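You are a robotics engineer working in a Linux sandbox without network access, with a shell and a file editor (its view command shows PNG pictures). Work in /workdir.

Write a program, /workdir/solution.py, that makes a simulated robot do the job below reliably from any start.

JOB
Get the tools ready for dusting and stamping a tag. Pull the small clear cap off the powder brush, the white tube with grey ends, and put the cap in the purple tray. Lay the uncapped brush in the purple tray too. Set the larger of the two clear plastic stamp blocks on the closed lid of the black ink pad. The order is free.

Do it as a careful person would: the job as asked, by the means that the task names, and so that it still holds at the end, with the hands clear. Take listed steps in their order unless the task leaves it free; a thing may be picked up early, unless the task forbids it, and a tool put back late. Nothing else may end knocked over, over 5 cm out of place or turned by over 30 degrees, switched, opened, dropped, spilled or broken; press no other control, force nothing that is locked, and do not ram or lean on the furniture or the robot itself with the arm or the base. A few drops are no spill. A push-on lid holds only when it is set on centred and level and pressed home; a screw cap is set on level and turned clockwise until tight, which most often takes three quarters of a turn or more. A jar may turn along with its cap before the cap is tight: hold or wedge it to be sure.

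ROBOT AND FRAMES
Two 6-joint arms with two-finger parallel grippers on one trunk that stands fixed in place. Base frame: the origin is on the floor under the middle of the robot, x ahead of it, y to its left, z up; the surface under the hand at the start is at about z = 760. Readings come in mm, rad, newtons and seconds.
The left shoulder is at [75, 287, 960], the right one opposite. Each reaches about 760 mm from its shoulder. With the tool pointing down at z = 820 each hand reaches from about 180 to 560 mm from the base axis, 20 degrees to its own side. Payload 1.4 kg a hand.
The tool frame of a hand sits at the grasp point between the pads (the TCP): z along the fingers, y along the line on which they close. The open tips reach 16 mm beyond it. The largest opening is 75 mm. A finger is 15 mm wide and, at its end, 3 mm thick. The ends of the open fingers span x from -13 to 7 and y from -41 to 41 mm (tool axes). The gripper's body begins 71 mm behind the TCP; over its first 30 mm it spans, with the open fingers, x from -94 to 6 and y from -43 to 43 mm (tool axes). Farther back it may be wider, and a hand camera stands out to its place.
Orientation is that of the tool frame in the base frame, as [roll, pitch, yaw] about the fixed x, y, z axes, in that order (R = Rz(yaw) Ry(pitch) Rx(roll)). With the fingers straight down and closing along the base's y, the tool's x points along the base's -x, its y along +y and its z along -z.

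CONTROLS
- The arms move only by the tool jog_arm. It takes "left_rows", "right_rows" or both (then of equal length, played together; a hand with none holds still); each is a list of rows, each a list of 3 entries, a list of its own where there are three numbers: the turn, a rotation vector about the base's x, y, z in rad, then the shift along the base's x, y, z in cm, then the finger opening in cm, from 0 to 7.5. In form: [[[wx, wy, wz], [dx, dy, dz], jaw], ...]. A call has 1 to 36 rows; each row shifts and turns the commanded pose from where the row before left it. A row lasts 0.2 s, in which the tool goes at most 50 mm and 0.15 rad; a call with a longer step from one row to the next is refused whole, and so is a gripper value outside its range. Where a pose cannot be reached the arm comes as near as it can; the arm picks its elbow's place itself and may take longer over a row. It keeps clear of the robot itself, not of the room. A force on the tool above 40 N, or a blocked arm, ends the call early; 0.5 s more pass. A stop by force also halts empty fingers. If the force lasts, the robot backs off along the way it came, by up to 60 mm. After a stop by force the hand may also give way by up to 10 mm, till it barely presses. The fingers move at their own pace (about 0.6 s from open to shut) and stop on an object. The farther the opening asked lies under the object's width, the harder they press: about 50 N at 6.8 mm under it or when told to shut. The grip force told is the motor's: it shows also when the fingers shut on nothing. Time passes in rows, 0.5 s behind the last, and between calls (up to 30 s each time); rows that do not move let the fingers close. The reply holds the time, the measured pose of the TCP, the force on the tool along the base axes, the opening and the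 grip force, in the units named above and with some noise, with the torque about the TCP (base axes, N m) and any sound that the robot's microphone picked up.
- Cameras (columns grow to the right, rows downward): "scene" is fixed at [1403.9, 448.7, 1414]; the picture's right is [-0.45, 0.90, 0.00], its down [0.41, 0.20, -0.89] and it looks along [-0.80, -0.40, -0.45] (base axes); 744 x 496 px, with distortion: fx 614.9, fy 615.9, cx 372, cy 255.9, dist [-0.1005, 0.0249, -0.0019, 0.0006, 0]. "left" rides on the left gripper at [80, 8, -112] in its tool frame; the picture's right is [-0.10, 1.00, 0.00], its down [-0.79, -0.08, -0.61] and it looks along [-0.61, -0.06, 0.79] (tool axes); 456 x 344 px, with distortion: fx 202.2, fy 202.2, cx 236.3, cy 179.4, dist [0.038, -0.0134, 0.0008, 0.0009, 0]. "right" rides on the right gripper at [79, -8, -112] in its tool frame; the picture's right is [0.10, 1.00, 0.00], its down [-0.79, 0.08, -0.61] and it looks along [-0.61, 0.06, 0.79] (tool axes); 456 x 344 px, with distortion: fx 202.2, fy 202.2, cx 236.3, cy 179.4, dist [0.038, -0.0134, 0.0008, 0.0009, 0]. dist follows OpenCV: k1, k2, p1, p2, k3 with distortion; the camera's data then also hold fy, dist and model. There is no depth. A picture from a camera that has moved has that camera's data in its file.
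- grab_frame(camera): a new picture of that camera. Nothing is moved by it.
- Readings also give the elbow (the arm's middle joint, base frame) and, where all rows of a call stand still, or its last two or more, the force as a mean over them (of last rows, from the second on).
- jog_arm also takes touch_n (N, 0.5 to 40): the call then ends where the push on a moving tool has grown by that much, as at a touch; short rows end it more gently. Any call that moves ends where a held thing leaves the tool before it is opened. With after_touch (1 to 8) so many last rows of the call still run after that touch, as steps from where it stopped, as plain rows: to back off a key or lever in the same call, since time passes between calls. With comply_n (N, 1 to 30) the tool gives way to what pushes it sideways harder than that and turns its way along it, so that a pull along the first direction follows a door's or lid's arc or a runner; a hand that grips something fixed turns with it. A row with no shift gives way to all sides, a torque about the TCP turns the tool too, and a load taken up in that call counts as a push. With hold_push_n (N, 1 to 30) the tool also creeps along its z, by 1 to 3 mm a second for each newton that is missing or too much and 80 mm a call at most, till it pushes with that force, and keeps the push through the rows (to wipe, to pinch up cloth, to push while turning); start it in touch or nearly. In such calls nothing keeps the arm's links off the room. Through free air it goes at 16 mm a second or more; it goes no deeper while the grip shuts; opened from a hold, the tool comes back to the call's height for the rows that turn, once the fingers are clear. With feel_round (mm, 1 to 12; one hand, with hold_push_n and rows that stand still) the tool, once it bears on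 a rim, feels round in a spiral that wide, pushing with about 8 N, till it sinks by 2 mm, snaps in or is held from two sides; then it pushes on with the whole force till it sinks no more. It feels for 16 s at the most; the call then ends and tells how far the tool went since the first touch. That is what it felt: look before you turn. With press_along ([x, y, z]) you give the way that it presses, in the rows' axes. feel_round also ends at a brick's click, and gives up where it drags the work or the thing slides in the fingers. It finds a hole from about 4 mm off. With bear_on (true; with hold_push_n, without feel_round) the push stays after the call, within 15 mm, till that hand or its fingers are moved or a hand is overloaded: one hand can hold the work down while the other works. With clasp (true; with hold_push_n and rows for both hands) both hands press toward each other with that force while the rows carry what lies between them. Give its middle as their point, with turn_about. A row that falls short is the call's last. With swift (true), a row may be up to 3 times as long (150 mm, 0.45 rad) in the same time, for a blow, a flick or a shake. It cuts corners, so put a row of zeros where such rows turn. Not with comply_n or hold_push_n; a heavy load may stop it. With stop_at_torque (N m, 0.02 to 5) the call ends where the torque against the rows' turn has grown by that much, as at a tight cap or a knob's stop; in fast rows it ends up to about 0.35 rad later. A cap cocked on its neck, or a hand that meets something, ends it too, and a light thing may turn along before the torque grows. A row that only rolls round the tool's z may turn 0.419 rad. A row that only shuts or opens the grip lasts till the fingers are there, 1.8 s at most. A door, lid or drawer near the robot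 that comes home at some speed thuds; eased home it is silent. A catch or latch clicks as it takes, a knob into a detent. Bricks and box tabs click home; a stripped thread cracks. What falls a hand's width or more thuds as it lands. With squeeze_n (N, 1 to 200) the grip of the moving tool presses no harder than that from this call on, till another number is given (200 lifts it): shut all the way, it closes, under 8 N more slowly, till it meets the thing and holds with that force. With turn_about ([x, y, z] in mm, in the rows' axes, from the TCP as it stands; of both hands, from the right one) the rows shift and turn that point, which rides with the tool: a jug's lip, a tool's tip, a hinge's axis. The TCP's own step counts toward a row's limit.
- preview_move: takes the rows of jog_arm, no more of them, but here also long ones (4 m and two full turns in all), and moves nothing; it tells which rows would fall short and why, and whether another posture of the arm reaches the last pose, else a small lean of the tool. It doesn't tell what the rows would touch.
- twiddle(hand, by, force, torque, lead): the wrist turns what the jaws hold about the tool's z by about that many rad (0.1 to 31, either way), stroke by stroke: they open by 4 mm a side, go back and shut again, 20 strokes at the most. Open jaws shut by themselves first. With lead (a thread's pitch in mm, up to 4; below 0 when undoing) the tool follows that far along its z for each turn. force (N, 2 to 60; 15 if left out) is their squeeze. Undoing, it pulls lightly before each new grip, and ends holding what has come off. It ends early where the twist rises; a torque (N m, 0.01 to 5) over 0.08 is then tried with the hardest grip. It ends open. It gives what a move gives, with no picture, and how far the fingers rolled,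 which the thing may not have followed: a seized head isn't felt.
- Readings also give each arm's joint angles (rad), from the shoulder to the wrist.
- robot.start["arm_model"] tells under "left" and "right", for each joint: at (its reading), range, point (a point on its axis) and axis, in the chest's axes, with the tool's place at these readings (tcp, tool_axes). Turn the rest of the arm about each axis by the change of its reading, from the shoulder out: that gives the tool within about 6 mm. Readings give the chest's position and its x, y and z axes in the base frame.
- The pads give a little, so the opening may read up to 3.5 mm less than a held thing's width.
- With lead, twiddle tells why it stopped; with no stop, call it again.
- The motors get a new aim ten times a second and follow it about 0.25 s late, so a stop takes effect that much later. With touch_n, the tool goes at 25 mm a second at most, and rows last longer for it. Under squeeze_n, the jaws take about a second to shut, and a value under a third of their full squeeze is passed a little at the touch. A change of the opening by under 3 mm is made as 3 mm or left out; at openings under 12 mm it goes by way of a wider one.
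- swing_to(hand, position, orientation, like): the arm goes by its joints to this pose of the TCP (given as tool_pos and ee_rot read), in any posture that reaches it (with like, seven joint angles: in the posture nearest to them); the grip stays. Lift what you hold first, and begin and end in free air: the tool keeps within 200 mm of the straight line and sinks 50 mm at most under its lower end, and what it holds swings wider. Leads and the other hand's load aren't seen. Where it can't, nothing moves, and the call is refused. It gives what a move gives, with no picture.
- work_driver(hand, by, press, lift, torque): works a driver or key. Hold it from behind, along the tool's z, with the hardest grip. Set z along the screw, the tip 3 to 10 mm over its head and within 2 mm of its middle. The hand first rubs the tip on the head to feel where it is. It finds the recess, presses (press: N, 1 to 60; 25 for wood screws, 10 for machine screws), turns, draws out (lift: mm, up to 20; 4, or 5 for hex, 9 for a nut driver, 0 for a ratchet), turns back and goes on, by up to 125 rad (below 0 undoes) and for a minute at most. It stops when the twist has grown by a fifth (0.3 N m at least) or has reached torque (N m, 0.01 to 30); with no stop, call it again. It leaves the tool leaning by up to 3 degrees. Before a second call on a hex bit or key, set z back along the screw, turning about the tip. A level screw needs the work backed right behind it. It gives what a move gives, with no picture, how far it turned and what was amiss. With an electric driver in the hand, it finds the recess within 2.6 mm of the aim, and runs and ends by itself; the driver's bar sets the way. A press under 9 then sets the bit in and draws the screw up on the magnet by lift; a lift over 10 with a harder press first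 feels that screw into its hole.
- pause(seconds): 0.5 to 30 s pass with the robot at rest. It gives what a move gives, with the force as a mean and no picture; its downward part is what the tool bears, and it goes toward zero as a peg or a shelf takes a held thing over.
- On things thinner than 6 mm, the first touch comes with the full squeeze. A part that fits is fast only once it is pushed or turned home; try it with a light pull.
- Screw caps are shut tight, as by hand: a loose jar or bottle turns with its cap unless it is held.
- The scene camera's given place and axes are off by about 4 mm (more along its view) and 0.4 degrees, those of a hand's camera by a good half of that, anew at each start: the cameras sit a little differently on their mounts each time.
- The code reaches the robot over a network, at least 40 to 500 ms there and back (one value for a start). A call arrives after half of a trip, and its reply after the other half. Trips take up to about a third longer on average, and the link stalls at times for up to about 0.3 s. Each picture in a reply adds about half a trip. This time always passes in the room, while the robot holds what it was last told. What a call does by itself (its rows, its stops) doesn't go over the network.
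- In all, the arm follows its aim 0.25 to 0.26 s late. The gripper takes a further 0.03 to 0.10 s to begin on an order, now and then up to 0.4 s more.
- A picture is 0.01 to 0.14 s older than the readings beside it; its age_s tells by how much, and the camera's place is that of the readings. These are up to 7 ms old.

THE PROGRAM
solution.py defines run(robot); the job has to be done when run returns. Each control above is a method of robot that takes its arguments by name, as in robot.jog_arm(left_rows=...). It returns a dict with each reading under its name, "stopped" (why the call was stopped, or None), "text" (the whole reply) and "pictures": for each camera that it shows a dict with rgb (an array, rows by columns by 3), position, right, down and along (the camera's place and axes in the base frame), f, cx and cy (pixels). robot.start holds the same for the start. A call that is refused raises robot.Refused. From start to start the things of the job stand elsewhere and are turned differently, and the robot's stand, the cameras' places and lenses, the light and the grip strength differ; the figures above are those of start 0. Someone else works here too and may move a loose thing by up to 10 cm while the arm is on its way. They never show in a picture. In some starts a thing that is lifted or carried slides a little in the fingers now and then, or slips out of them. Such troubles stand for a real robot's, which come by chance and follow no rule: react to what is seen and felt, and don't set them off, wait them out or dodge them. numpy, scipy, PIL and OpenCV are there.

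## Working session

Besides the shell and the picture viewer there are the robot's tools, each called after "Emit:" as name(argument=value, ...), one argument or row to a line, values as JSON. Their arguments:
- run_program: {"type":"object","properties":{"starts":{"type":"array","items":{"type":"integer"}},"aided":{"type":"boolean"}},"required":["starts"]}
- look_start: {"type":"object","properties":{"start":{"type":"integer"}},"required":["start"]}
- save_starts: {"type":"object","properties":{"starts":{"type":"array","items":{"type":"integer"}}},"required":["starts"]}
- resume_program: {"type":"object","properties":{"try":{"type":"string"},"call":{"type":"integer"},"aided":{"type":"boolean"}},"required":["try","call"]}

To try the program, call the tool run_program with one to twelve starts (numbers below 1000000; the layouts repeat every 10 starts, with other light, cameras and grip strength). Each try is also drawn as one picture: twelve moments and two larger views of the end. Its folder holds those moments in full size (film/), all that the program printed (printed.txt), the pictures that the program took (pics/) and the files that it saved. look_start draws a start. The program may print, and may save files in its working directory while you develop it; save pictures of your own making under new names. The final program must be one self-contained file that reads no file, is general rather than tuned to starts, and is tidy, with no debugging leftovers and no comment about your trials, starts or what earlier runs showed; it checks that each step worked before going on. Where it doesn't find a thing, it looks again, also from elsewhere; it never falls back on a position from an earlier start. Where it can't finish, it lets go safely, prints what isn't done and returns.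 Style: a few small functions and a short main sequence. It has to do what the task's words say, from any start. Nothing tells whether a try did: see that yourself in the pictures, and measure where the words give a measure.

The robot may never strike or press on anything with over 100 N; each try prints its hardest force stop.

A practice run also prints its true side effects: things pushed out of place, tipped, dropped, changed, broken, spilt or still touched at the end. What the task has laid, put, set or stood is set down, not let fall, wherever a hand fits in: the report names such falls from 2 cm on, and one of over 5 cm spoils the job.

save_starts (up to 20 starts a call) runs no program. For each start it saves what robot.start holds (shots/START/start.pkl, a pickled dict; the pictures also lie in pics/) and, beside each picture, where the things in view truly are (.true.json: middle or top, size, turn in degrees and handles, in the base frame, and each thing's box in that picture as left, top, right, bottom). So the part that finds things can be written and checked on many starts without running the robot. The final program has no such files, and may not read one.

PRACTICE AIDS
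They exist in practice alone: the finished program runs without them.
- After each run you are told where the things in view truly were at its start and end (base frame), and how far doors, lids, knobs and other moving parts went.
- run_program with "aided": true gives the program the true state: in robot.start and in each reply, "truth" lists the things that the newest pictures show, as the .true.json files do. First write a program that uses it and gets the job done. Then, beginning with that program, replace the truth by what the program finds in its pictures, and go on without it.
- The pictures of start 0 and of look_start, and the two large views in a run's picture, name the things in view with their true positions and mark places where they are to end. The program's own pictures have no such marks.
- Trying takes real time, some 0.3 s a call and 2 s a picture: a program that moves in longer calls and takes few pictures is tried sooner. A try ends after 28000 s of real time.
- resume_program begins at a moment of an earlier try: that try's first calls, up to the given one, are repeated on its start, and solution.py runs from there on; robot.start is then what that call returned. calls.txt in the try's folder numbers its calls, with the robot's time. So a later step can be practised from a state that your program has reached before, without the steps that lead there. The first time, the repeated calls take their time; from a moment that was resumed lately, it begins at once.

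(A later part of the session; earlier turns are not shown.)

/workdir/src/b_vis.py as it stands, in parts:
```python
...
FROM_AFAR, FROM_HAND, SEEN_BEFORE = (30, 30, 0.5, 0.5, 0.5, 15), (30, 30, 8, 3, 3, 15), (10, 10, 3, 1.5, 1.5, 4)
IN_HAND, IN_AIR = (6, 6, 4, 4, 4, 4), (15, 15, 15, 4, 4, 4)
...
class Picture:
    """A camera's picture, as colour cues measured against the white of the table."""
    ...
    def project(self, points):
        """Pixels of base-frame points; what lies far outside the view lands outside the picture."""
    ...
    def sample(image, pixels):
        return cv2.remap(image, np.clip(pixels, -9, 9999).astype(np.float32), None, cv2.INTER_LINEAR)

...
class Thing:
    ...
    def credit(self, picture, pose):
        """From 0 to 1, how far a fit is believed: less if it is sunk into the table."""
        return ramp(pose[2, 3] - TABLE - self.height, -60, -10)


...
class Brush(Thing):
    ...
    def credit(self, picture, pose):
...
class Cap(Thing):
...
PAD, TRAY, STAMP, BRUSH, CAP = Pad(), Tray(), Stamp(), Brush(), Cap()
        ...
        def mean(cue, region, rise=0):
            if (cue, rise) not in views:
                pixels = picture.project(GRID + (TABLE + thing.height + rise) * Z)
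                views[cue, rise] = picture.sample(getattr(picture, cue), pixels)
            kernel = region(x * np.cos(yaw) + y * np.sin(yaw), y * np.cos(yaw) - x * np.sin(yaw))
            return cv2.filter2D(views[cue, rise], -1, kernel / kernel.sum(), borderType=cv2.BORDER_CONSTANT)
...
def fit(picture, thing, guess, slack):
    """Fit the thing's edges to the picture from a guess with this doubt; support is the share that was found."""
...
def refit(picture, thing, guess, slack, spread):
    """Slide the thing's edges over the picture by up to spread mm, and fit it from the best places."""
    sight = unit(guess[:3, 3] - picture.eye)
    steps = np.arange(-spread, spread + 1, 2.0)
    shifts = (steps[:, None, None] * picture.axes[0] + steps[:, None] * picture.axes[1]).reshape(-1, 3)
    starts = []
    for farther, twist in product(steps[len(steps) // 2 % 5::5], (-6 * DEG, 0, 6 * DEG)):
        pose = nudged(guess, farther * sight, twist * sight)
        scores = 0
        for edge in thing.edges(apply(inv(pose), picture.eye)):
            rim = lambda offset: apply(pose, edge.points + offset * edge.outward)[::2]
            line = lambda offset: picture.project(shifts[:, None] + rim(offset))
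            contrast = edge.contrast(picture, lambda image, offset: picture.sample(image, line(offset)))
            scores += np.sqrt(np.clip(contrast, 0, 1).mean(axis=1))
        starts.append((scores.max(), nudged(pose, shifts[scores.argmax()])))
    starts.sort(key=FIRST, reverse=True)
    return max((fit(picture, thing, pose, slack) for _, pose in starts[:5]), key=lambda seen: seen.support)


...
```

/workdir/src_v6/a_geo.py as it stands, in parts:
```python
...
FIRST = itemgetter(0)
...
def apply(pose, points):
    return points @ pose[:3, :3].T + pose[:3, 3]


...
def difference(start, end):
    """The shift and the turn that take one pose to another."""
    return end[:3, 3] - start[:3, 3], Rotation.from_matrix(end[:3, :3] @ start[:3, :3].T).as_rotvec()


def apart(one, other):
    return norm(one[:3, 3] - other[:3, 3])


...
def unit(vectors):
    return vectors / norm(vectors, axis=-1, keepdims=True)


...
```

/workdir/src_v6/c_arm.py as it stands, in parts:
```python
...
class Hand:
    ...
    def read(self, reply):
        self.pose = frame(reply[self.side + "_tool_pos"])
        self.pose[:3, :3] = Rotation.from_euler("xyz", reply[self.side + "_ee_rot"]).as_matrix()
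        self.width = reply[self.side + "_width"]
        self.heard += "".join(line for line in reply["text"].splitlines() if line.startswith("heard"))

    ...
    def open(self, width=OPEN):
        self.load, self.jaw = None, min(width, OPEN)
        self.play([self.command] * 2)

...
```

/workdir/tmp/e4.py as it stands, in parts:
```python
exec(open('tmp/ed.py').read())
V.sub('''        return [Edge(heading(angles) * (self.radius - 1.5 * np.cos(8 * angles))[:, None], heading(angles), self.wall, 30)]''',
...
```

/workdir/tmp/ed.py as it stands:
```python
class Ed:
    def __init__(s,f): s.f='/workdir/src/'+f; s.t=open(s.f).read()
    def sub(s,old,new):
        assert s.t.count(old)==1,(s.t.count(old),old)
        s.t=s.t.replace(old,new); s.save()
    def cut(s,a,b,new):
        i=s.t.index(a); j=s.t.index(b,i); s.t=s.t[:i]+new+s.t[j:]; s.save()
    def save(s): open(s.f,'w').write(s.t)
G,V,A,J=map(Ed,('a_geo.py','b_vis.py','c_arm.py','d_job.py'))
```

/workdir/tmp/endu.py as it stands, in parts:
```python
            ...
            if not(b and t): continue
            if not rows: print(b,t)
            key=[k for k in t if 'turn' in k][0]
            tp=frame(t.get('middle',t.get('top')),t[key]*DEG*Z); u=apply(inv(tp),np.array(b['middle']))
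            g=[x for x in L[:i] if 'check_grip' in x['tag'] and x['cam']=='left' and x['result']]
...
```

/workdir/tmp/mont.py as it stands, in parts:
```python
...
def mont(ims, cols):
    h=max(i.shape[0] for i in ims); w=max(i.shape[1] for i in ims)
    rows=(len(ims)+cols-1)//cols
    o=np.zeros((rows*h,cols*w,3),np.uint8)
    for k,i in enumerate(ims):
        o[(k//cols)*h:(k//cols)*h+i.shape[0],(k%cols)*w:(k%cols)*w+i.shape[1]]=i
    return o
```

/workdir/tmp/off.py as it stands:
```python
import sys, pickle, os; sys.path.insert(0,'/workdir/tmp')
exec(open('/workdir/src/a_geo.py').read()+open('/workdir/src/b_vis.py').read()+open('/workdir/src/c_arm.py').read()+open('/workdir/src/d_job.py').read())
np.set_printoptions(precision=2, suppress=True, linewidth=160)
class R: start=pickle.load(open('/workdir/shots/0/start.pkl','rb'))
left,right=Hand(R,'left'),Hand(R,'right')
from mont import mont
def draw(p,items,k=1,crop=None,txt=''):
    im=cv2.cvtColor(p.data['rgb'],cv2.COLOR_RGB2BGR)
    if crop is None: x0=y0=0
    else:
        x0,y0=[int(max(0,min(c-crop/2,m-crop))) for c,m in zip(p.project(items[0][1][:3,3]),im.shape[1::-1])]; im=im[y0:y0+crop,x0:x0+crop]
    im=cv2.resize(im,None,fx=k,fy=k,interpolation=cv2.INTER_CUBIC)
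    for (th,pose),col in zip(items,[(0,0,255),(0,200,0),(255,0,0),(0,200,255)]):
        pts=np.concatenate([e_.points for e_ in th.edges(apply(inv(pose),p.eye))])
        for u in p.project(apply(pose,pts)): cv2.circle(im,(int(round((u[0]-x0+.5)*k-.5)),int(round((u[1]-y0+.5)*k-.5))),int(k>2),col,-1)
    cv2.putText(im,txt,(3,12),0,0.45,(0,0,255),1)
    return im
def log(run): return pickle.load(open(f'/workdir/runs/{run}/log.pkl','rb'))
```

```bash
cd /workdir && sed -i "s/key=\[k for k in t if 'turn' in k\]\[0\]/key='yaw'/; s/b\['middle'\]/b['centre']/g; s/t.get('middle',t.get('top'))/t.get('centre',t.get('top'))/; s/if not rows: print(b,t)/pass/" tmp/endu.py && OMP_NUM_THREADS=1 python tmp/endu.py 020
```

```text
022_start42 view 19 sup 0.70 shift 2.7 | true u -5.9 v 18.8 z 779 | seen u 6.3
023_start44 view 19 sup 0.58 shift -0.9 | true u 8.4 v 15.9 z 779 | seen u 8.2
022_start41 view 19 sup 0.51 shift 0.1 | true u 14.6 v 30.7 z 785 | seen u 11.5
026_start52 view 19 sup 0.64 shift 0.8 | true u -4.2 v 25.3 z 779 | seen u -1.1
027_start61 view 19 sup 0.67 shift -1.0 | true u -8.1 v 32.0 z 779 | seen u 1.7
027_start62 view 20 sup 0.49 shift 12.2 | true u -5.3 v 15.3 z 779 | seen u -11.2
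027_start64 view 25 sup 0.54 shift -2.5 | true u -3.5 v 32.9 z 779 | seen u 2.3
024_start49 view 25 sup 0.57 shift -0.7 | true u 7.0 v 13.4 z 779 | seen u 7.8
024_start46 view 31 sup 0.72 shift 5.8 | true u -4.2 v 16.6 z 779 | seen u 6.1
027_start66 view 31 sup 0.53 shift -1.7 | true u -1.9 v 7.8 z 779 | seen u 4.4
027_start65 view 32 sup 0.58 shift -0.0 | true u -4.5 v 8.8 z 779 | seen u 3.7
026_start48 view 38 sup 0.67 shift -2.0 | true u 0.3 v 15.0 z 779 | seen u 0.7
027_start68 view 39 sup 0.65 shift -0.3 | true u -1.8 v 6.1 z 779 | seen u 2.7
022_start40 view 120 sup 0.75 shift -3.7 | true u 6.0 v 24.9 z 779 | seen u 4.3
027_start67 view 134 sup 0.70 shift -2.2 | true u 8.8 v 27.6 z 779 | seen u 9.0
026_start57 view 135 sup 0.73 shift -2.2 | true u 2.7 v 0.9 z 779 | seen u 3.9
023_start40 view 135 sup 0.69 shift -2.1 | true u -7.5 v 23.3 z 779 | seen u 3.9
026_start55 view 135 sup 0.75 shift -1.8 | true u -3.1 v 9.5 z 779 | seen u 1.6
022_start45 view 135 sup 0.73 shift -4.4 | true u -8.6 v 21.4 z 779 | seen u 4.8
024_start40 view 135 sup 0.72 shift 0.8 | true u 4.4 v 22.7 z 779 | seen u 1.6
027_start60 view 135 sup 0.74 shift -4.5 | true u -8.0 v 28.3 z 779 | seen u 7.0
027_start63 view 135 sup 0.84 shift -2.7 | true u -5.3 v 19.4 z 779 | seen u 3.4
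024_start47 view 142 sup 0.72 shift -3.6 | true u 1.6 v 21.9 z 779 | seen u 5.6
024_start47 view 151 sup 0.68 shift 0.3 | true u -15.4 v 24.7 z 785 | seen u -12.8
023_start34 view 151 sup 0.76 shift -3.7 | true u -3.8 v 20.9 z 779 | seen u 1.9
027_start69 view 156 sup 0.65 shift -1.7 | true u 0.2 v 23.0 z 779 | seen u -2.9
026_start49 view 157 sup 0.52 shift 0.2 | true u 5.1 v 28.2 z 779 | seen u 2.8
```

```bash
cd /workdir && cat > tmp/endon.py <<'E'
exec(open('/workdir/tmp/off.py').read())
import glob
ims=[]
if os.path.exists('/workdir/tmp/endon.pkl'): D=pickle.load(open('/workdir/tmp/endon.pkl','rb'))
else:
  D=[]
  for d in sorted(glob.glob('/workdir/runs/0*_start*')):
    r=d.split('/')[-1]
    if r<'020' or not os.path.exists(d+'/log.pkl'): continue
    for i,g in enumerate(log(r)):
        if 'check_grip' in g['tag'] and g['cam']=='left' and g['result']:
            n,exp,res,s=g['result'][0]
            eye=unit(apply(inv(exp),np.array(g['data']['position'])))
            D.append((f'{r[1:3]}_{r[9:]}.{i}',g['data'],exp,res,s,np.degrees(np.arccos(-eye[0]))))
  pickle.dump(D,open('/workdir/tmp/endon.pkl','wb'))
lo,hi=map(float,sys.argv[1:3])
for n,data,exp,res,s,view in D:
    if not lo<view<hi: continue
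    p=Picture(data,420,FROM_HAND); seen=refit(p,BRUSH,exp,IN_HAND,16); direct=fit(p,BRUSH,exp,IN_HAND)
    print(n,'view %.0f old %.2f'%(view,s),(inv(exp)@res)[:3,3],'new %.2f'%seen.support,(inv(exp)@seen.pose)[:3,3],'direct %.2f'%direct.support,(inv(exp)@direct.pose)[:3,3])
    ims.append(draw(p,[(BRUSH,seen.pose)],2.5 if hi<90 else 1.6,150 if hi<90 else 234,f'{n} {seen.support:.2f}'))
cv2.imwrite('/workdir/tmp/m0.png',mont(ims[:15],5))
E
OMP_NUM_THREADS=1 python tmp/endon.py 0 30
```

```text
22_41.36 view 19 old 0.61 [ 0.29 -1.59 -0.34] new 0.61 [ 0.29 -1.59 -0.34] direct 0.45 [-4.95 -0.53  1.59]
22_41.41 view 19 old 0.51 [ 0.13 -4.03  3.84] new 0.51 [ 0.13 -4.03  3.84] direct 0.57 [ 2.19 -0.61  0.99]
22_42.24 view 19 old 0.70 [ 2.74  0.5  -1.47] new 0.70 [ 2.74  0.5  -1.47] direct 0.49 [-11.47   7.54   0.86]
23_44.38 view 20 old 0.65 [-3.68  2.81 -1.82] new 0.65 [-3.68  2.81 -1.82] direct 0.38 [-11.41   4.36  -1.08]
23_44.44 view 19 old 0.58 [-0.92 -2.27 -0.78] new 0.58 [-0.92 -2.27 -0.78] direct 0.53 [-2.28 -0.64 -0.43]
24_49.52 view 25 old 0.64 [ 0.08 -3.8   0.34] new 0.64 [ 0.08 -3.8   0.34] direct 0.63 [ 0.07 -3.8   0.35]
24_49.58 view 25 old 0.57 [-0.75  0.98  2.72] new 0.57 [-0.75  0.98  2.72] direct 0.55 [-0.09  0.14  2.54]
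26_51.33 view 18 old 0.58 [-1.14  3.58 -0.81] new 0.58 [-1.14  3.58 -0.81] direct 0.54 [-3.75  3.26  0.09]
26_52.38 view 19 old 0.64 [ 0.78 -2.92  1.66] new 0.64 [ 0.78 -2.92  1.66] direct 0.63 [ 0.82 -1.21  2.34]
27_61.30 view 19 old 0.67 [-1.    2.19  3.24] new 0.67 [-1.    2.19  3.24] direct 0.59 [-1.51  2.51  3.31]
27_62.23 view 20 old 0.49 [12.2   5.9   6.89] new 0.49 [12.2   5.9   6.89] direct 0.59 [-1.06  2.47  7.69]
27_64.37 view 25 old 0.54 [-2.48  4.9   5.36] new 0.54 [-2.48  4.9   5.36] direct 0.58 [-2.28  5.06  5.1 ]
28_101.24 view 19 old 0.58 [-1.9   4.14  2.17] new 0.58 [-1.9   4.14  2.17] direct 0.58 [-1.5   4.06  2.07]
28_102.23 view 20 old 0.47 [-9.57  6.63  8.93] new 0.47 [-9.57  6.63  8.93] direct 0.50 [5.4 3.5 4.9]
28_109.30 view 20 old 0.64 [0.57 2.25 2.2 ] new 0.64 [0.57 2.25 2.2 ] direct 0.60 [0.39 2.37 2.36]
```

View /workdir/tmp/m0.png

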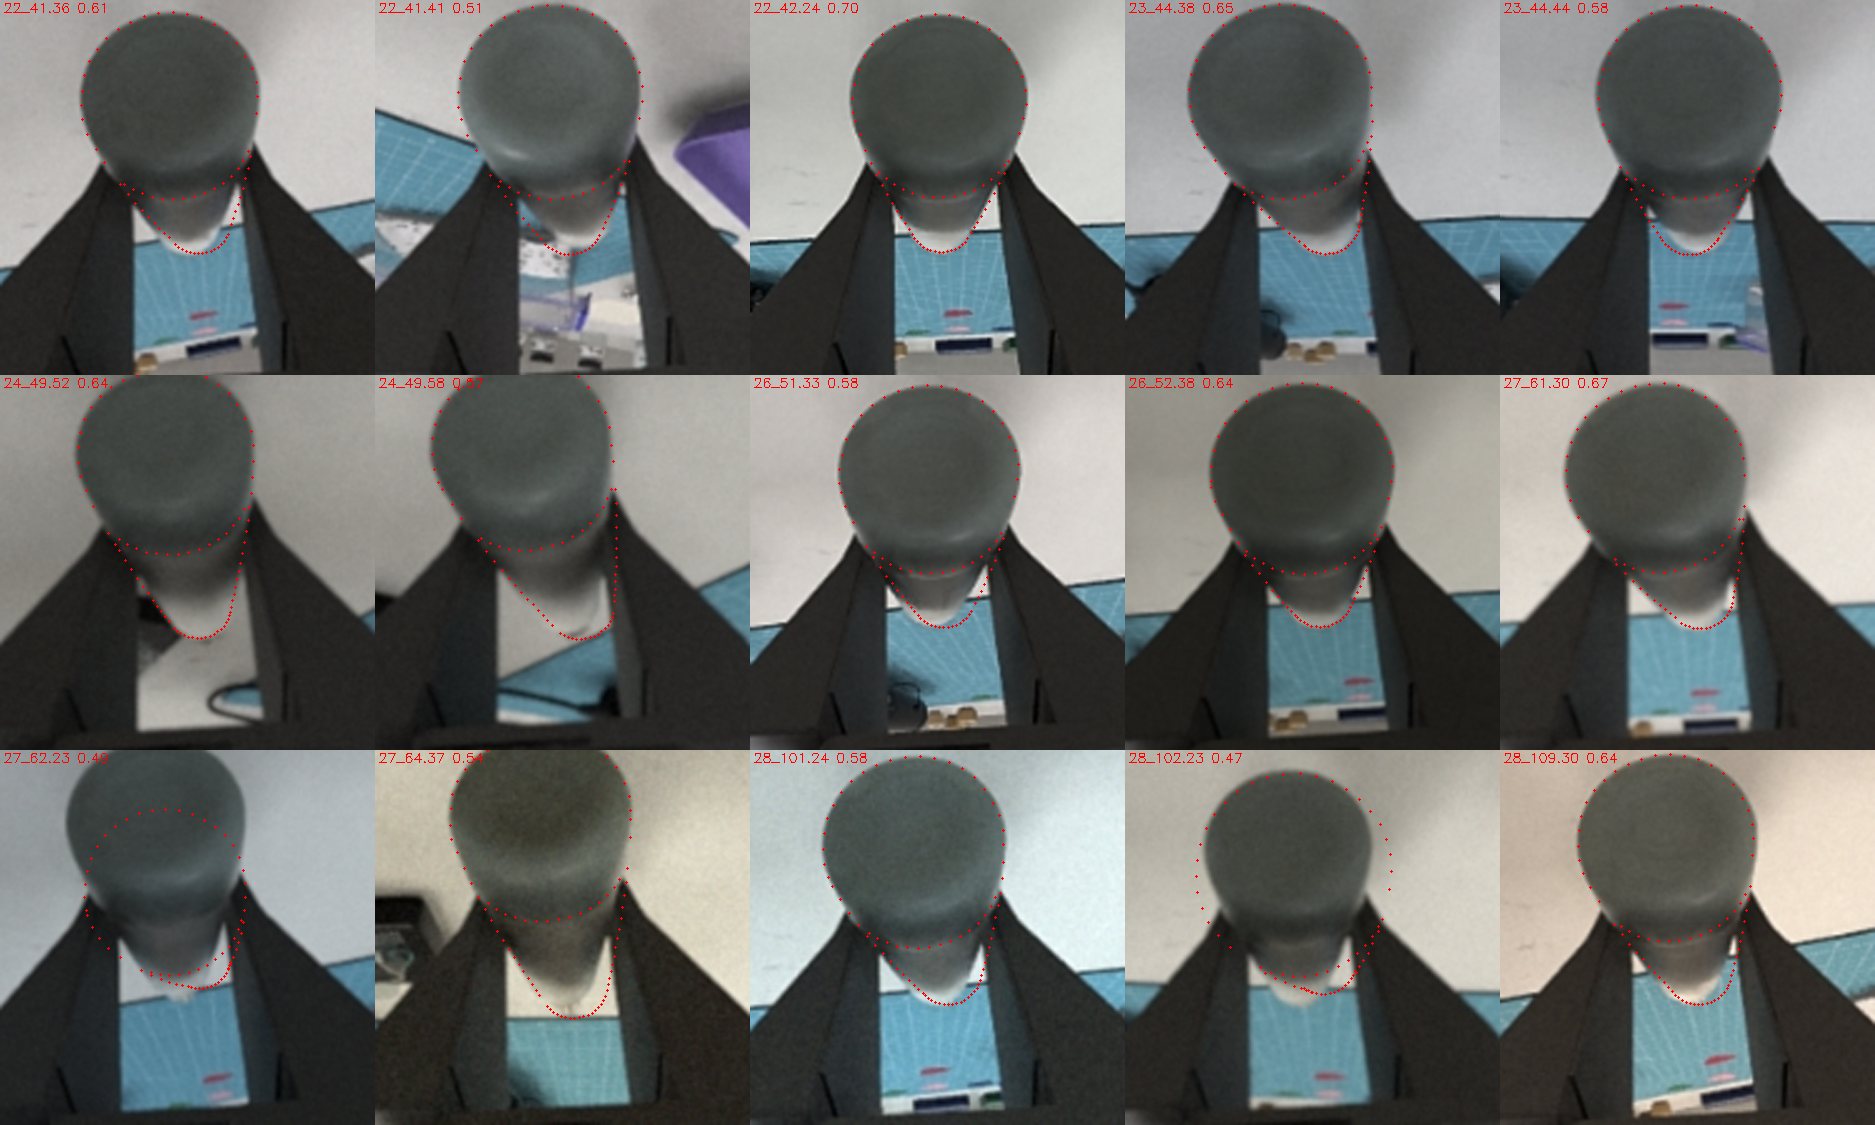

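```bash
cd /workdir && python - <<'E'
exec(open('tmp/ed.py').read())
V.sub('''    starts.sort(key=FIRST, reverse=True)
    return max((fit(picture, thing, pose, slack) for _, pose in starts[:5]), key=lambda seen: seen.support)
''','''    poses = [guess] + [pose for _, pose in sorted(starts, key=FIRST, reverse=True)[:5]]
    return max((fit(picture, thing, pose, slack) for pose in poses), key=lambda seen: seen.support)
''')
V.sub('''and fit it from the best places."""''','''and fit it from the guess and the best places."""''')
E
OMP_NUM_THREADS=1 python tmp/endon.py 0 30 | grep -E "41.41|62|102|64"; cp tmp/m0.png tmp/m1.png;  OMP_NUM_THREADS=1 python tmp/endon.py 30 180
```

```text
22_41.41 view 19 old 0.51 [ 0.13 -4.03  3.84] new 0.57 [ 2.19 -0.61  0.99] direct 0.57 [ 2.19 -0.61  0.99]
23_44.44 view 19 old 0.58 [-0.92 -2.27 -0.78] new 0.58 [-0.92 -2.27 -0.78] direct 0.53 [-2.28 -0.64 -0.43]
24_49.52 view 25 old 0.64 [ 0.08 -3.8   0.34] new 0.64 [ 0.08 -3.8   0.34] direct 0.63 [ 0.07 -3.8   0.35]
26_52.38 view 19 old 0.64 [ 0.78 -2.92  1.66] new 0.64 [ 0.78 -2.92  1.66] direct 0.63 [ 0.82 -1.21  2.34]
27_62.23 view 20 old 0.49 [12.2   5.9   6.89] new 0.59 [-1.06  2.47  7.69] direct 0.59 [-1.06  2.47  7.69]
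27_64.37 view 25 old 0.54 [-2.48  4.9   5.36] new 0.58 [-2.28  5.06  5.1 ] direct 0.58 [-2.28  5.06  5.1 ]
28_102.23 view 20 old 0.47 [-9.57  6.63  8.93] new 0.50 [5.4 3.5 4.9] direct 0.50 [5.4 3.5 4.9]
28_109.30 view 20 old 0.64 [0.57 2.25 2.2 ] new 0.64 [0.57 2.25 2.2 ] direct 0.60 [0.39 2.37 2.36]
22_40.31 view 120 old 0.75 [-3.71  3.9  -5.15] new 0.75 [-3.71  3.9  -5.15] direct 0.74 [-2.1   3.36 -2.57]
22_43.49 view 133 old 0.61 [-0.7   2.04 -1.59] new 0.61 [-0.7   2.04 -1.59] direct 0.58 [-1.1   2.05 -2.  ]
22_45.33 view 135 old 0.73 [-4.42 -2.2  -2.22] new 0.73 [-4.42 -2.2  -2.22] direct 0.70 [-3.72 -2.18 -1.72]
23_23.60 view 135 old 0.67 [ 0.18  1.54 -0.46] new 0.67 [ 0.18  1.54 -0.46] direct 0.59 [-0.19  1.57 -1.16]
23_34.46 view 149 old 0.79 [1.29 1.81 1.11] new 0.79 [1.29 1.81 1.11] direct 0.71 [2.62 1.59 1.64]
23_34.52 view 151 old 0.76 [-3.73  2.45 -1.94] new 0.76 [-3.73  2.45 -1.94] direct 0.69 [-2.58  2.51 -1.44]
23_40.49 view 135 old 0.69 [-2.1   2.32 -2.6 ] new 0.69 [-2.1   2.32 -2.6 ] direct 0.62 [-3.77  2.14 -4.06]
23_43.38 view 136 old 0.16 [-1.86  2.35 -3.16] new 0.76 [-1.62  2.31 -3.04] direct 0.71 [-1.62  2.25 -2.95]
24_23.47 view 134 old 0.68 [-2.84  0.75 -1.39] new 0.68 [-2.84  0.75 -1.39] direct 0.68 [-2.84  0.75 -1.39]
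24_40.37 view 135 old 0.72 [ 0.79  2.15 -2.9 ] new 0.72 [ 0.79  2.15 -2.9 ] direct 0.65 [ 0.97  2.17 -2.73]
24_46.32 view 31 old 0.60 [-0.83 -2.36  2.51] new 0.60 [-0.83 -2.36  2.51] direct 0.60 [-0.75 -2.26  2.47]
24_46.35 view 31 old 0.72 [  5.76   0.69 -11.8 ] new 0.72 [  5.76   0.69 -11.8 ] direct 0.50 [ 5.39  0.33 -9.83]
24_47.25 view 142 old 0.73 [1.72 0.43 2.  ] new 0.73 [1.72 0.43 2.  ] direct 0.36 [ 0.1  -0.34  1.08]
24_47.31 view 151 old 0.68 [ 0.31  0.83 -0.45] new 0.68 [ 0.31  0.83 -0.45] direct 0.63 [-0.83  1.   -0.95]
24_47.43 view 142 old 0.72 [-3.59  3.59 -7.54] new 0.72 [-3.59  3.59 -7.54] direct 0.68 [ 1.2   1.56 -4.67]
26_48.51 view 39 old 0.65 [ 0.21 -0.08  1.15] new 0.65 [ 0.21 -0.08  1.15] direct 0.62 [ 0.19 -0.39  1.24]
26_48.57 view 38 old 0.67 [-2.04 -1.49 -0.34] new 0.67 [-2.04 -1.49 -0.34] direct 0.63 [-2.43 -1.05  0.18]
26_49.30 view 156 old 0.58 [-2.34  3.75  1.18] new 0.58 [-2.34  3.75  1.18] direct 0.39 [6.77 1.02 4.79]
26_49.36 view 157 old 0.52 [0.24 2.41 0.6 ] new 0.52 [0.24 2.41 0.6 ] direct 0.41 [7.18 0.74 2.85]
26_55.30 view 135 old 0.75 [-1.79 -0.88 -0.54] new 0.75 [-1.79 -0.88 -0.54] direct 0.74 [-1.72 -0.82 -0.45]
26_57.24 view 135 old 0.73 [-2.22  1.17  0.2 ] new 0.73 [-2.22  1.17  0.2 ] direct 0.71 [-2.45  1.22  0.02]
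27_60.33 view 135 old 0.74 [-4.52  2.62 -2.92] new 0.74 [-4.52  2.62 -2.92] direct 0.72 [-4.01  2.64 -2.56]
27_63.26 view 135 old 0.84 [-2.72 -2.32 -2.25] new 0.84 [-2.72 -2.32 -2.25] direct 0.82 [-1.74 -2.34 -1.38]
27_65.24 view 32 old 0.58 [-0.    0.21  0.57] new 0.58 [-0.    0.21  0.57] direct 0.57 [-0.35  0.2   0.93]
27_66.25 view 31 old 0.53 [-1.72  0.4   3.5 ] new 0.53 [-1.72  0.4   3.5 ] direct 0.52 [-1.52  0.4   3.08]
27_67.30 view 134 old 0.70 [-2.19  1.74 -1.54] new 0.70 [-2.19  1.74 -1.54] direct 0.66 [-2.71  1.99 -1.95]
27_68.29 view 39 old 0.65 [-0.31 -1.34  3.46] new 0.65 [-0.31 -1.34  3.46] direct 0.63 [-0.51 -0.7   3.99]
27_69.24 view 156 old 0.65 [-1.75 -0.82  2.95] new 0.65 [-1.75 -0.82  2.95] direct 0.43 [-0.48 -0.76  2.25]
28_100.24 view 135 old 0.78 [-1.58 -2.2  -0.36] new 0.78 [-1.58 -2.2  -0.36] direct 0.74 [-1.13 -2.25 -0.02]
28_103.27 view 135 old 0.74 [-2.26  2.73 -3.5 ] new 0.75 [-2.06  2.57 -3.31] direct 0.75 [-2.06  2.57 -3.31]
28_104.26 view 157 old 0.69 [-2.21 -0.76  2.58] new 0.69 [-2.21 -0.76  2.58] direct 0.68 [-0.2  -0.88  3.05]
28_105.24 view 136 old 0.76 [-3.99 -0.98 -2.72] new 0.76 [-3.99 -0.98 -2.72] direct 0.67 [-2.34 -0.99 -1.33]
28_106.31 view 32 old 0.57 [ 0.45 -1.78  3.05] new 0.57 [ 0.33 -1.8   3.14] direct 0.57 [ 0.33 -1.8   3.14]
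28_107.25 view 142 old 0.72 [ 5.37  2.43 -2.06] new 0.73 [ 5.95  2.31 -1.72] direct 0.73 [ 5.95  2.31 -1.72]
28_108.25 view 38 old 0.64 [-2.47 -2.08 -0.88] new 0.64 [-2.47 -2.08 -0.88] direct 0.44 [-7.61 -0.63 17.05]
```

View /workdir/tmp/m1.png

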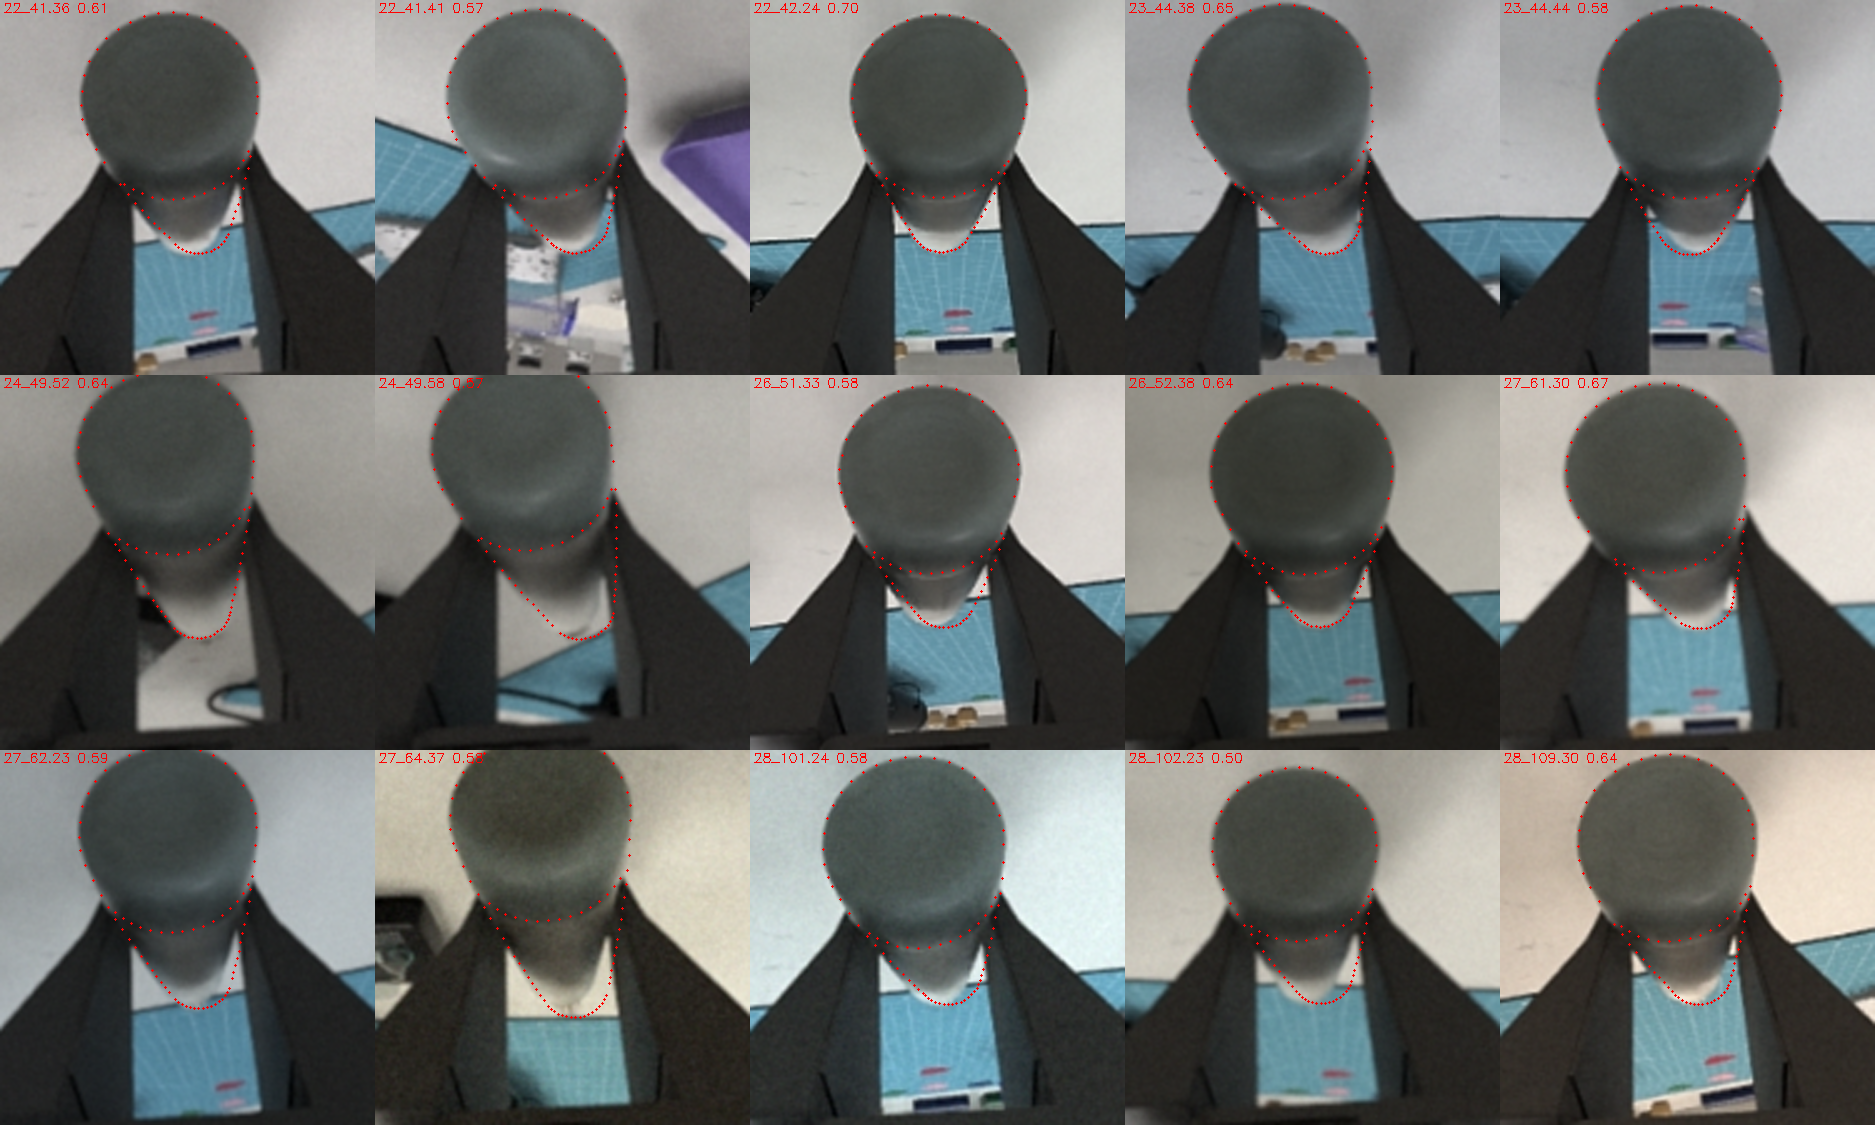

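```bash
cd /workdir && head -36 runs/028_start106/notes.txt | cut -c1-220; echo; grep -n -B6 -A12 SETBACK runs/028_start109/notes.txt | cut -c1-200; grep -l "left the tool" runs/*/notes.txt
```

```text
[3 t7 p0] search scene large stamp [353.  24. 766.] 0.97 
[3 t7 p0] search scene ink pad [ 317. -179.  768.] 1.00 
[3 t7 p0] search scene brush [ 515. -107.  776.] 0.74 
[3 t7 p0] search scene tray [580. 227. 774.] 0.89 
[6 t18 p1] search right large stamp [363.  56. 767.] 0.73 [10.7 31.7  0.4]
[8 t23 p2] search right large stamp [366.  55. 770.] 0.87 [ 3.1 -1.1  2.7]
[10 t25 p3] search right large stamp [416.  82. 767.] 0.70 [49.3 27.8 -3. ]
[10 t25 p3] SETBACK the large stamp has moved set_stamp/place/fetch/pick/approach
[16 t43 p4] search right large stamp [407.  89. 768.] 0.91 [-8.2  6.9  1.7]
[19 t46 p5] search right large stamp [408.  88. 769.] 0.98 [ 1.  -1.4  0.9]
[23 t49 p6] search right large stamp [410.  85. 769.] 0.91 [ 2.  -2.8  0.1]
[28 t54 p6] pregrip right lag [0.8 2.5 7.3] strain 0.00 pitch/roll [-21.   4.] in tool [-2.4  0.1 13.3]
[30 t58 p6] grip right large stamp 60.0
[33 t63 p6] STOP jog_arm stopped in row 4 (right hand): the held thing left the tool; the commanded pose is now the measured one set_stamp/place/approach/travel/_pl2 {'left': ([268.9, 380.3, 950.1], [3.136, 0.004, 3.141]
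[33 t63 p6] SETBACK the right hand stopped in row 4 (right hand): the held thing left the tool; the commanded pose is now the measured one set_stamp/place/approach/travel/_pl2
[37 t71 p7] search scene large stamp [404.  44. 766.] 1.00 
[39 t77 p8] search right large stamp [418.  79. 769.] 0.92 
[42 t83 p9] search right large stamp [412.  74. 768.] 0.92 [-5.6 -4.7  1.5]
[45 t85 p10] search right large stamp [411.  74. 770.] 0.81 [-0.6 -0.4  1.7]
[50 t89 p11] search right large stamp [412.  72. 770.] 0.89 [ 0.7 -1.6  0. ]
[54 t93 p11] pregrip right lag [2.3 2.1 7.7] strain 0.00 pitch/roll [-24.   1.] in tool [-1.3  0.2 13.5]
[56 t96 p11] grip right large stamp 60.9
[60 t104 p12] search right ink pad [ 323. -155.  771.] 0.82 [ 5.8 24.1  2. ]
[62 t105 p13] search right ink pad [ 319. -153.  770.] 0.89 [-3.6  1.5 -0.8]
[68 t110 p13] touch right [(8.2, 2.0), (5.5, 0.9), (2.5, 1.3), (-0.0, 2.2), (-0.4, 5.5)] lag 6.6 strain 0.00 [ 3.   1.4 -0.4]
[73 t115 p14] search right ink pad [ 320. -152.  769.] 0.94 [0.6 1.3 0.4]
[73 t115 p14] search right ink pad [ 320. -152.  769.] 0.94 [0.  0.  0.3]
[73 t115 p14] atpad [ 1.  1. 13.] 0.78
[73 t115 p14] LIES large stamp True [[0.0, 0.0, -2.0]]
[77 t126 p15] search right brush [ 504. -100.  773.] 0.94 [-11.2   6.7  -3. ]
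[79 t128 p16] search right brush [ 503. -104.  773.] 0.91 [-0.8 -3.3  0.2]
[81 t129 p17] search right brush [ 503. -105.  774.] 0.90 [ 0.2 -0.9  0.6]
[84 t132 p17] pregrip right lag [1.6 1.1 7.1] strain 0.00 pitch/roll [-6. -5.] in tool [10.6 -1.4  7.2]
[86 t136 p17] grip right brush 30.1
[89 t138 p18] refit right brush 0.79 [-1.6  1.9  0.1] 2 deg
[94 t150 p19] refit right brush 0.73 [ 0.1  0.6 -2.7] 2 deg

38-[97 t174 p21] search left cap [576. 115. 772.] 0.90 [-0.7  2.7  0.5]
39-[97 t174 p21] LIES cap True [[-51.0, 22.0, -3.0]]
40-[101 t183 p22] refit right brush 0.72 [-0.3  1.  -0.4] 2 deg
41-[113 t206 p22] touch right [(13.2, 1.8), (7.7, 0.6), (3.2, -0.1), (3.0, 1.3), (-1.6, 1.2), (-4.8, 0.6), (-5.1, 1.1), (-5.8, 4.9)] lag 11.0 strain 0.00 [ 1.4  0.9 -5.8]
42-[121 t224 p23] search left brush [399. -55. 769.] 0.79 [ 0.2  8.6 -6.9]
43-[123 t226 p24] search left brush None 0.00 
44:[123 t226 p24] SETBACK the brush is not where it was stow_brush/place/fetch/pick/approach/see/miss
45-[127 t238 p25] search scene brush [439. -48. 776.] 0.69 
46-[130 t247 p26] search left brush [400. -57. 768.] 0.76 [-38.9  -8.6  -7.8]
47-[132 t253 p27] search left brush [398. -55. 770.] 0.84 [-1.8  1.9  1.7]
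48-[134 t255 p28] search left brush [400. -53. 771.] 0.61 [1.4 1.4 0.7]
49-[137 t260 p29] search left brush [400. -55. 770.] 0.54 [ 0.4 -1.9 -1. ]
50-[146 t275 p29] pregrip left lag [ 0.8  0.3 -3. ] strain 0.00 pitch/roll [-27.   7.] in tool [-12.3  -1.8  17.5]
51-[148 t279 p29] grip left brush 30.8
52-[151 t282 p30] refit left brush 0.64 [2.  0.7 2.4] 3 deg
53-[153 t287 p31] search left tray [632. 135. 768.] 0.59 [ 1.1  7.5 -5.9]
54-[156 t291 p32] search left tray [630. 131. 769.] 0.55 [-1.3 -3.8  1.1]
55-[162 t300 p32] touch left [(7.1, 0.9), (6.7, -1.3), (1.5, 0.5), (1.6, 0.8), (0.8, 2.0)] lag 12.2 strain 0.31 [ 1.1 -1.1  0.8]
56-[167 t306 p33] search left tray [628. 132. 770.] 0.88 [-1.8  1.6 -3.7]
runs/008_start2/notes.txt
runs/011_start13/notes.txt
runs/016_start12/notes.txt
runs/018_start12/notes.txt
runs/019_start17/notes.txt
runs/022_start43/notes.txt
runs/023_start40/notes.txt
runs/023_start44/notes.txt
runs/024_start23/notes.txt
runs/027_start60/notes.txt
runs/027_start61/notes.txt
runs/028_start106/notes.txt
```

```bash
cd /workdir && cat > tmp/cred.py <<'E'
exec(open('/workdir/tmp/off.py').read())
import glob
ims=[]
for d in sorted(glob.glob('/workdir/runs/0*_start*')):
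    r=d.split('/')[-1]
    if r<'026' or not os.path.exists(d+'/log.pkl'): continue
    for i,g in enumerate(log(r)):
        if 'approach' in g['tag'] and g['cam']=='left' and g['result'] and g['result'][0][0]=='Brush':
            n,exp,res,s=g['result'][0]
            if s>0.62: continue
            p=Picture(g['data'],420,FROM_HAND)
            near=[f for f in g['fits'] if apart(f[2],exp)<35]
            b=max(near,key=lambda f:f[3]); pose=b[2]
            eye=unit(apply(inv(pose),p.eye))
            facing = unit(eye * [0, 1, 1])
            def share(cue, start, end):
                along = np.linspace(start, end, 12)
                line = np.outer(along, X) + np.outer(np.interp(along, BRUSH.along, BRUSH.radius), facing)
                return p.sample(cue, p.project(apply(pose, line[None]))).mean()
            print(r,i,'None' if res is None else 'ok  ','view %.0f best %.2f credit %.2f white %.2f grey %.2f'%(np.degrees(np.arccos(-eye[0])),b[3],BRUSH.credit(p,pose),share(p.white,-40,32),share(p.grey,-62,-48)),difference(exp,pose)[0].round(1))
            if res is None or s<0.45: ims.append(draw(p,[(BRUSH,pose)],2.5,150,f'{r[9:]}.{i} {b[3]:.2f}'))
cv2.imwrite('/workdir/tmp/m0.png',mont(ims[:10],5))
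E
OMP_NUM_THREADS=1 python tmp/cred.py
```

```text
026_start51 32 ok   view 26 best 0.53 credit 1.00 white 1.00 grey 0.98 [ 2.3  2.4 -1.3]
026_start52 36 ok   view 28 best 0.53 credit 1.00 white 1.00 grey 0.74 [-0.3 -0.4  2.5]
026_start52 37 ok   view 24 best 0.51 credit 1.00 white 1.00 grey 0.85 [-1.8  8.7  5. ]
027_start61 28 ok   view 30 best 0.48 credit 1.00 white 1.00 grey 0.83 [-0.5  1.1 -0.1]
027_start61 29 ok   view 25 best 0.42 credit 1.00 white 1.00 grey 0.88 [-2.2  9.7  4.4]
027_start62 21 ok   view 28 best 0.48 credit 1.00 white 1.00 grey 0.99 [ 0.2 -0.6  3.8]
027_start62 22 ok   view 22 best 0.42 credit 0.97 white 1.00 grey 0.99 [ 1.9  0.6 -4.6]
027_start64 30 None view 44 best 0.59 credit 0.50 white 0.90 grey 0.10 [  2.3 -24.3   0.5]
027_start64 35 ok   view 36 best 0.62 credit 1.00 white 0.81 grey 0.82 [-0.2  0.5 -0.6]
027_start65 22 ok   view 41 best 0.60 credit 1.00 white 1.00 grey 1.00 [0.3 0.3 1. ]
028_start101 22 ok   view 30 best 0.58 credit 1.00 white 0.99 grey 0.97 [-0.5  1.4  0.2]
028_start101 23 ok   view 25 best 0.51 credit 1.00 white 0.99 grey 0.99 [ 1.1  1.  -1.5]
028_start102 21 ok   view 28 best 0.48 credit 1.00 white 1.00 grey 0.93 [3.2 4.5 3.3]
028_start102 22 ok   view 25 best 0.39 credit 0.97 white 0.99 grey 1.00 [-2.4  0.4 -2.3]
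028_start108 24 ok   view 44 best 0.60 credit 1.00 white 1.00 grey 1.00 [-0.8  0.8 -0.4]
028_start109 24 None view 29 best 0.59 credit 0.50 white 0.43 grey 0.00 [1.1 1.5 1.1]
028_start109 28 ok   view 29 best 0.61 credit 1.00 white 0.96 grey 0.56 [1.4 1.4 0.7]
028_start109 29 ok   view 25 best 0.54 credit 0.74 white 0.60 grey 0.20 [ 0.4 -1.9 -1. ]
```

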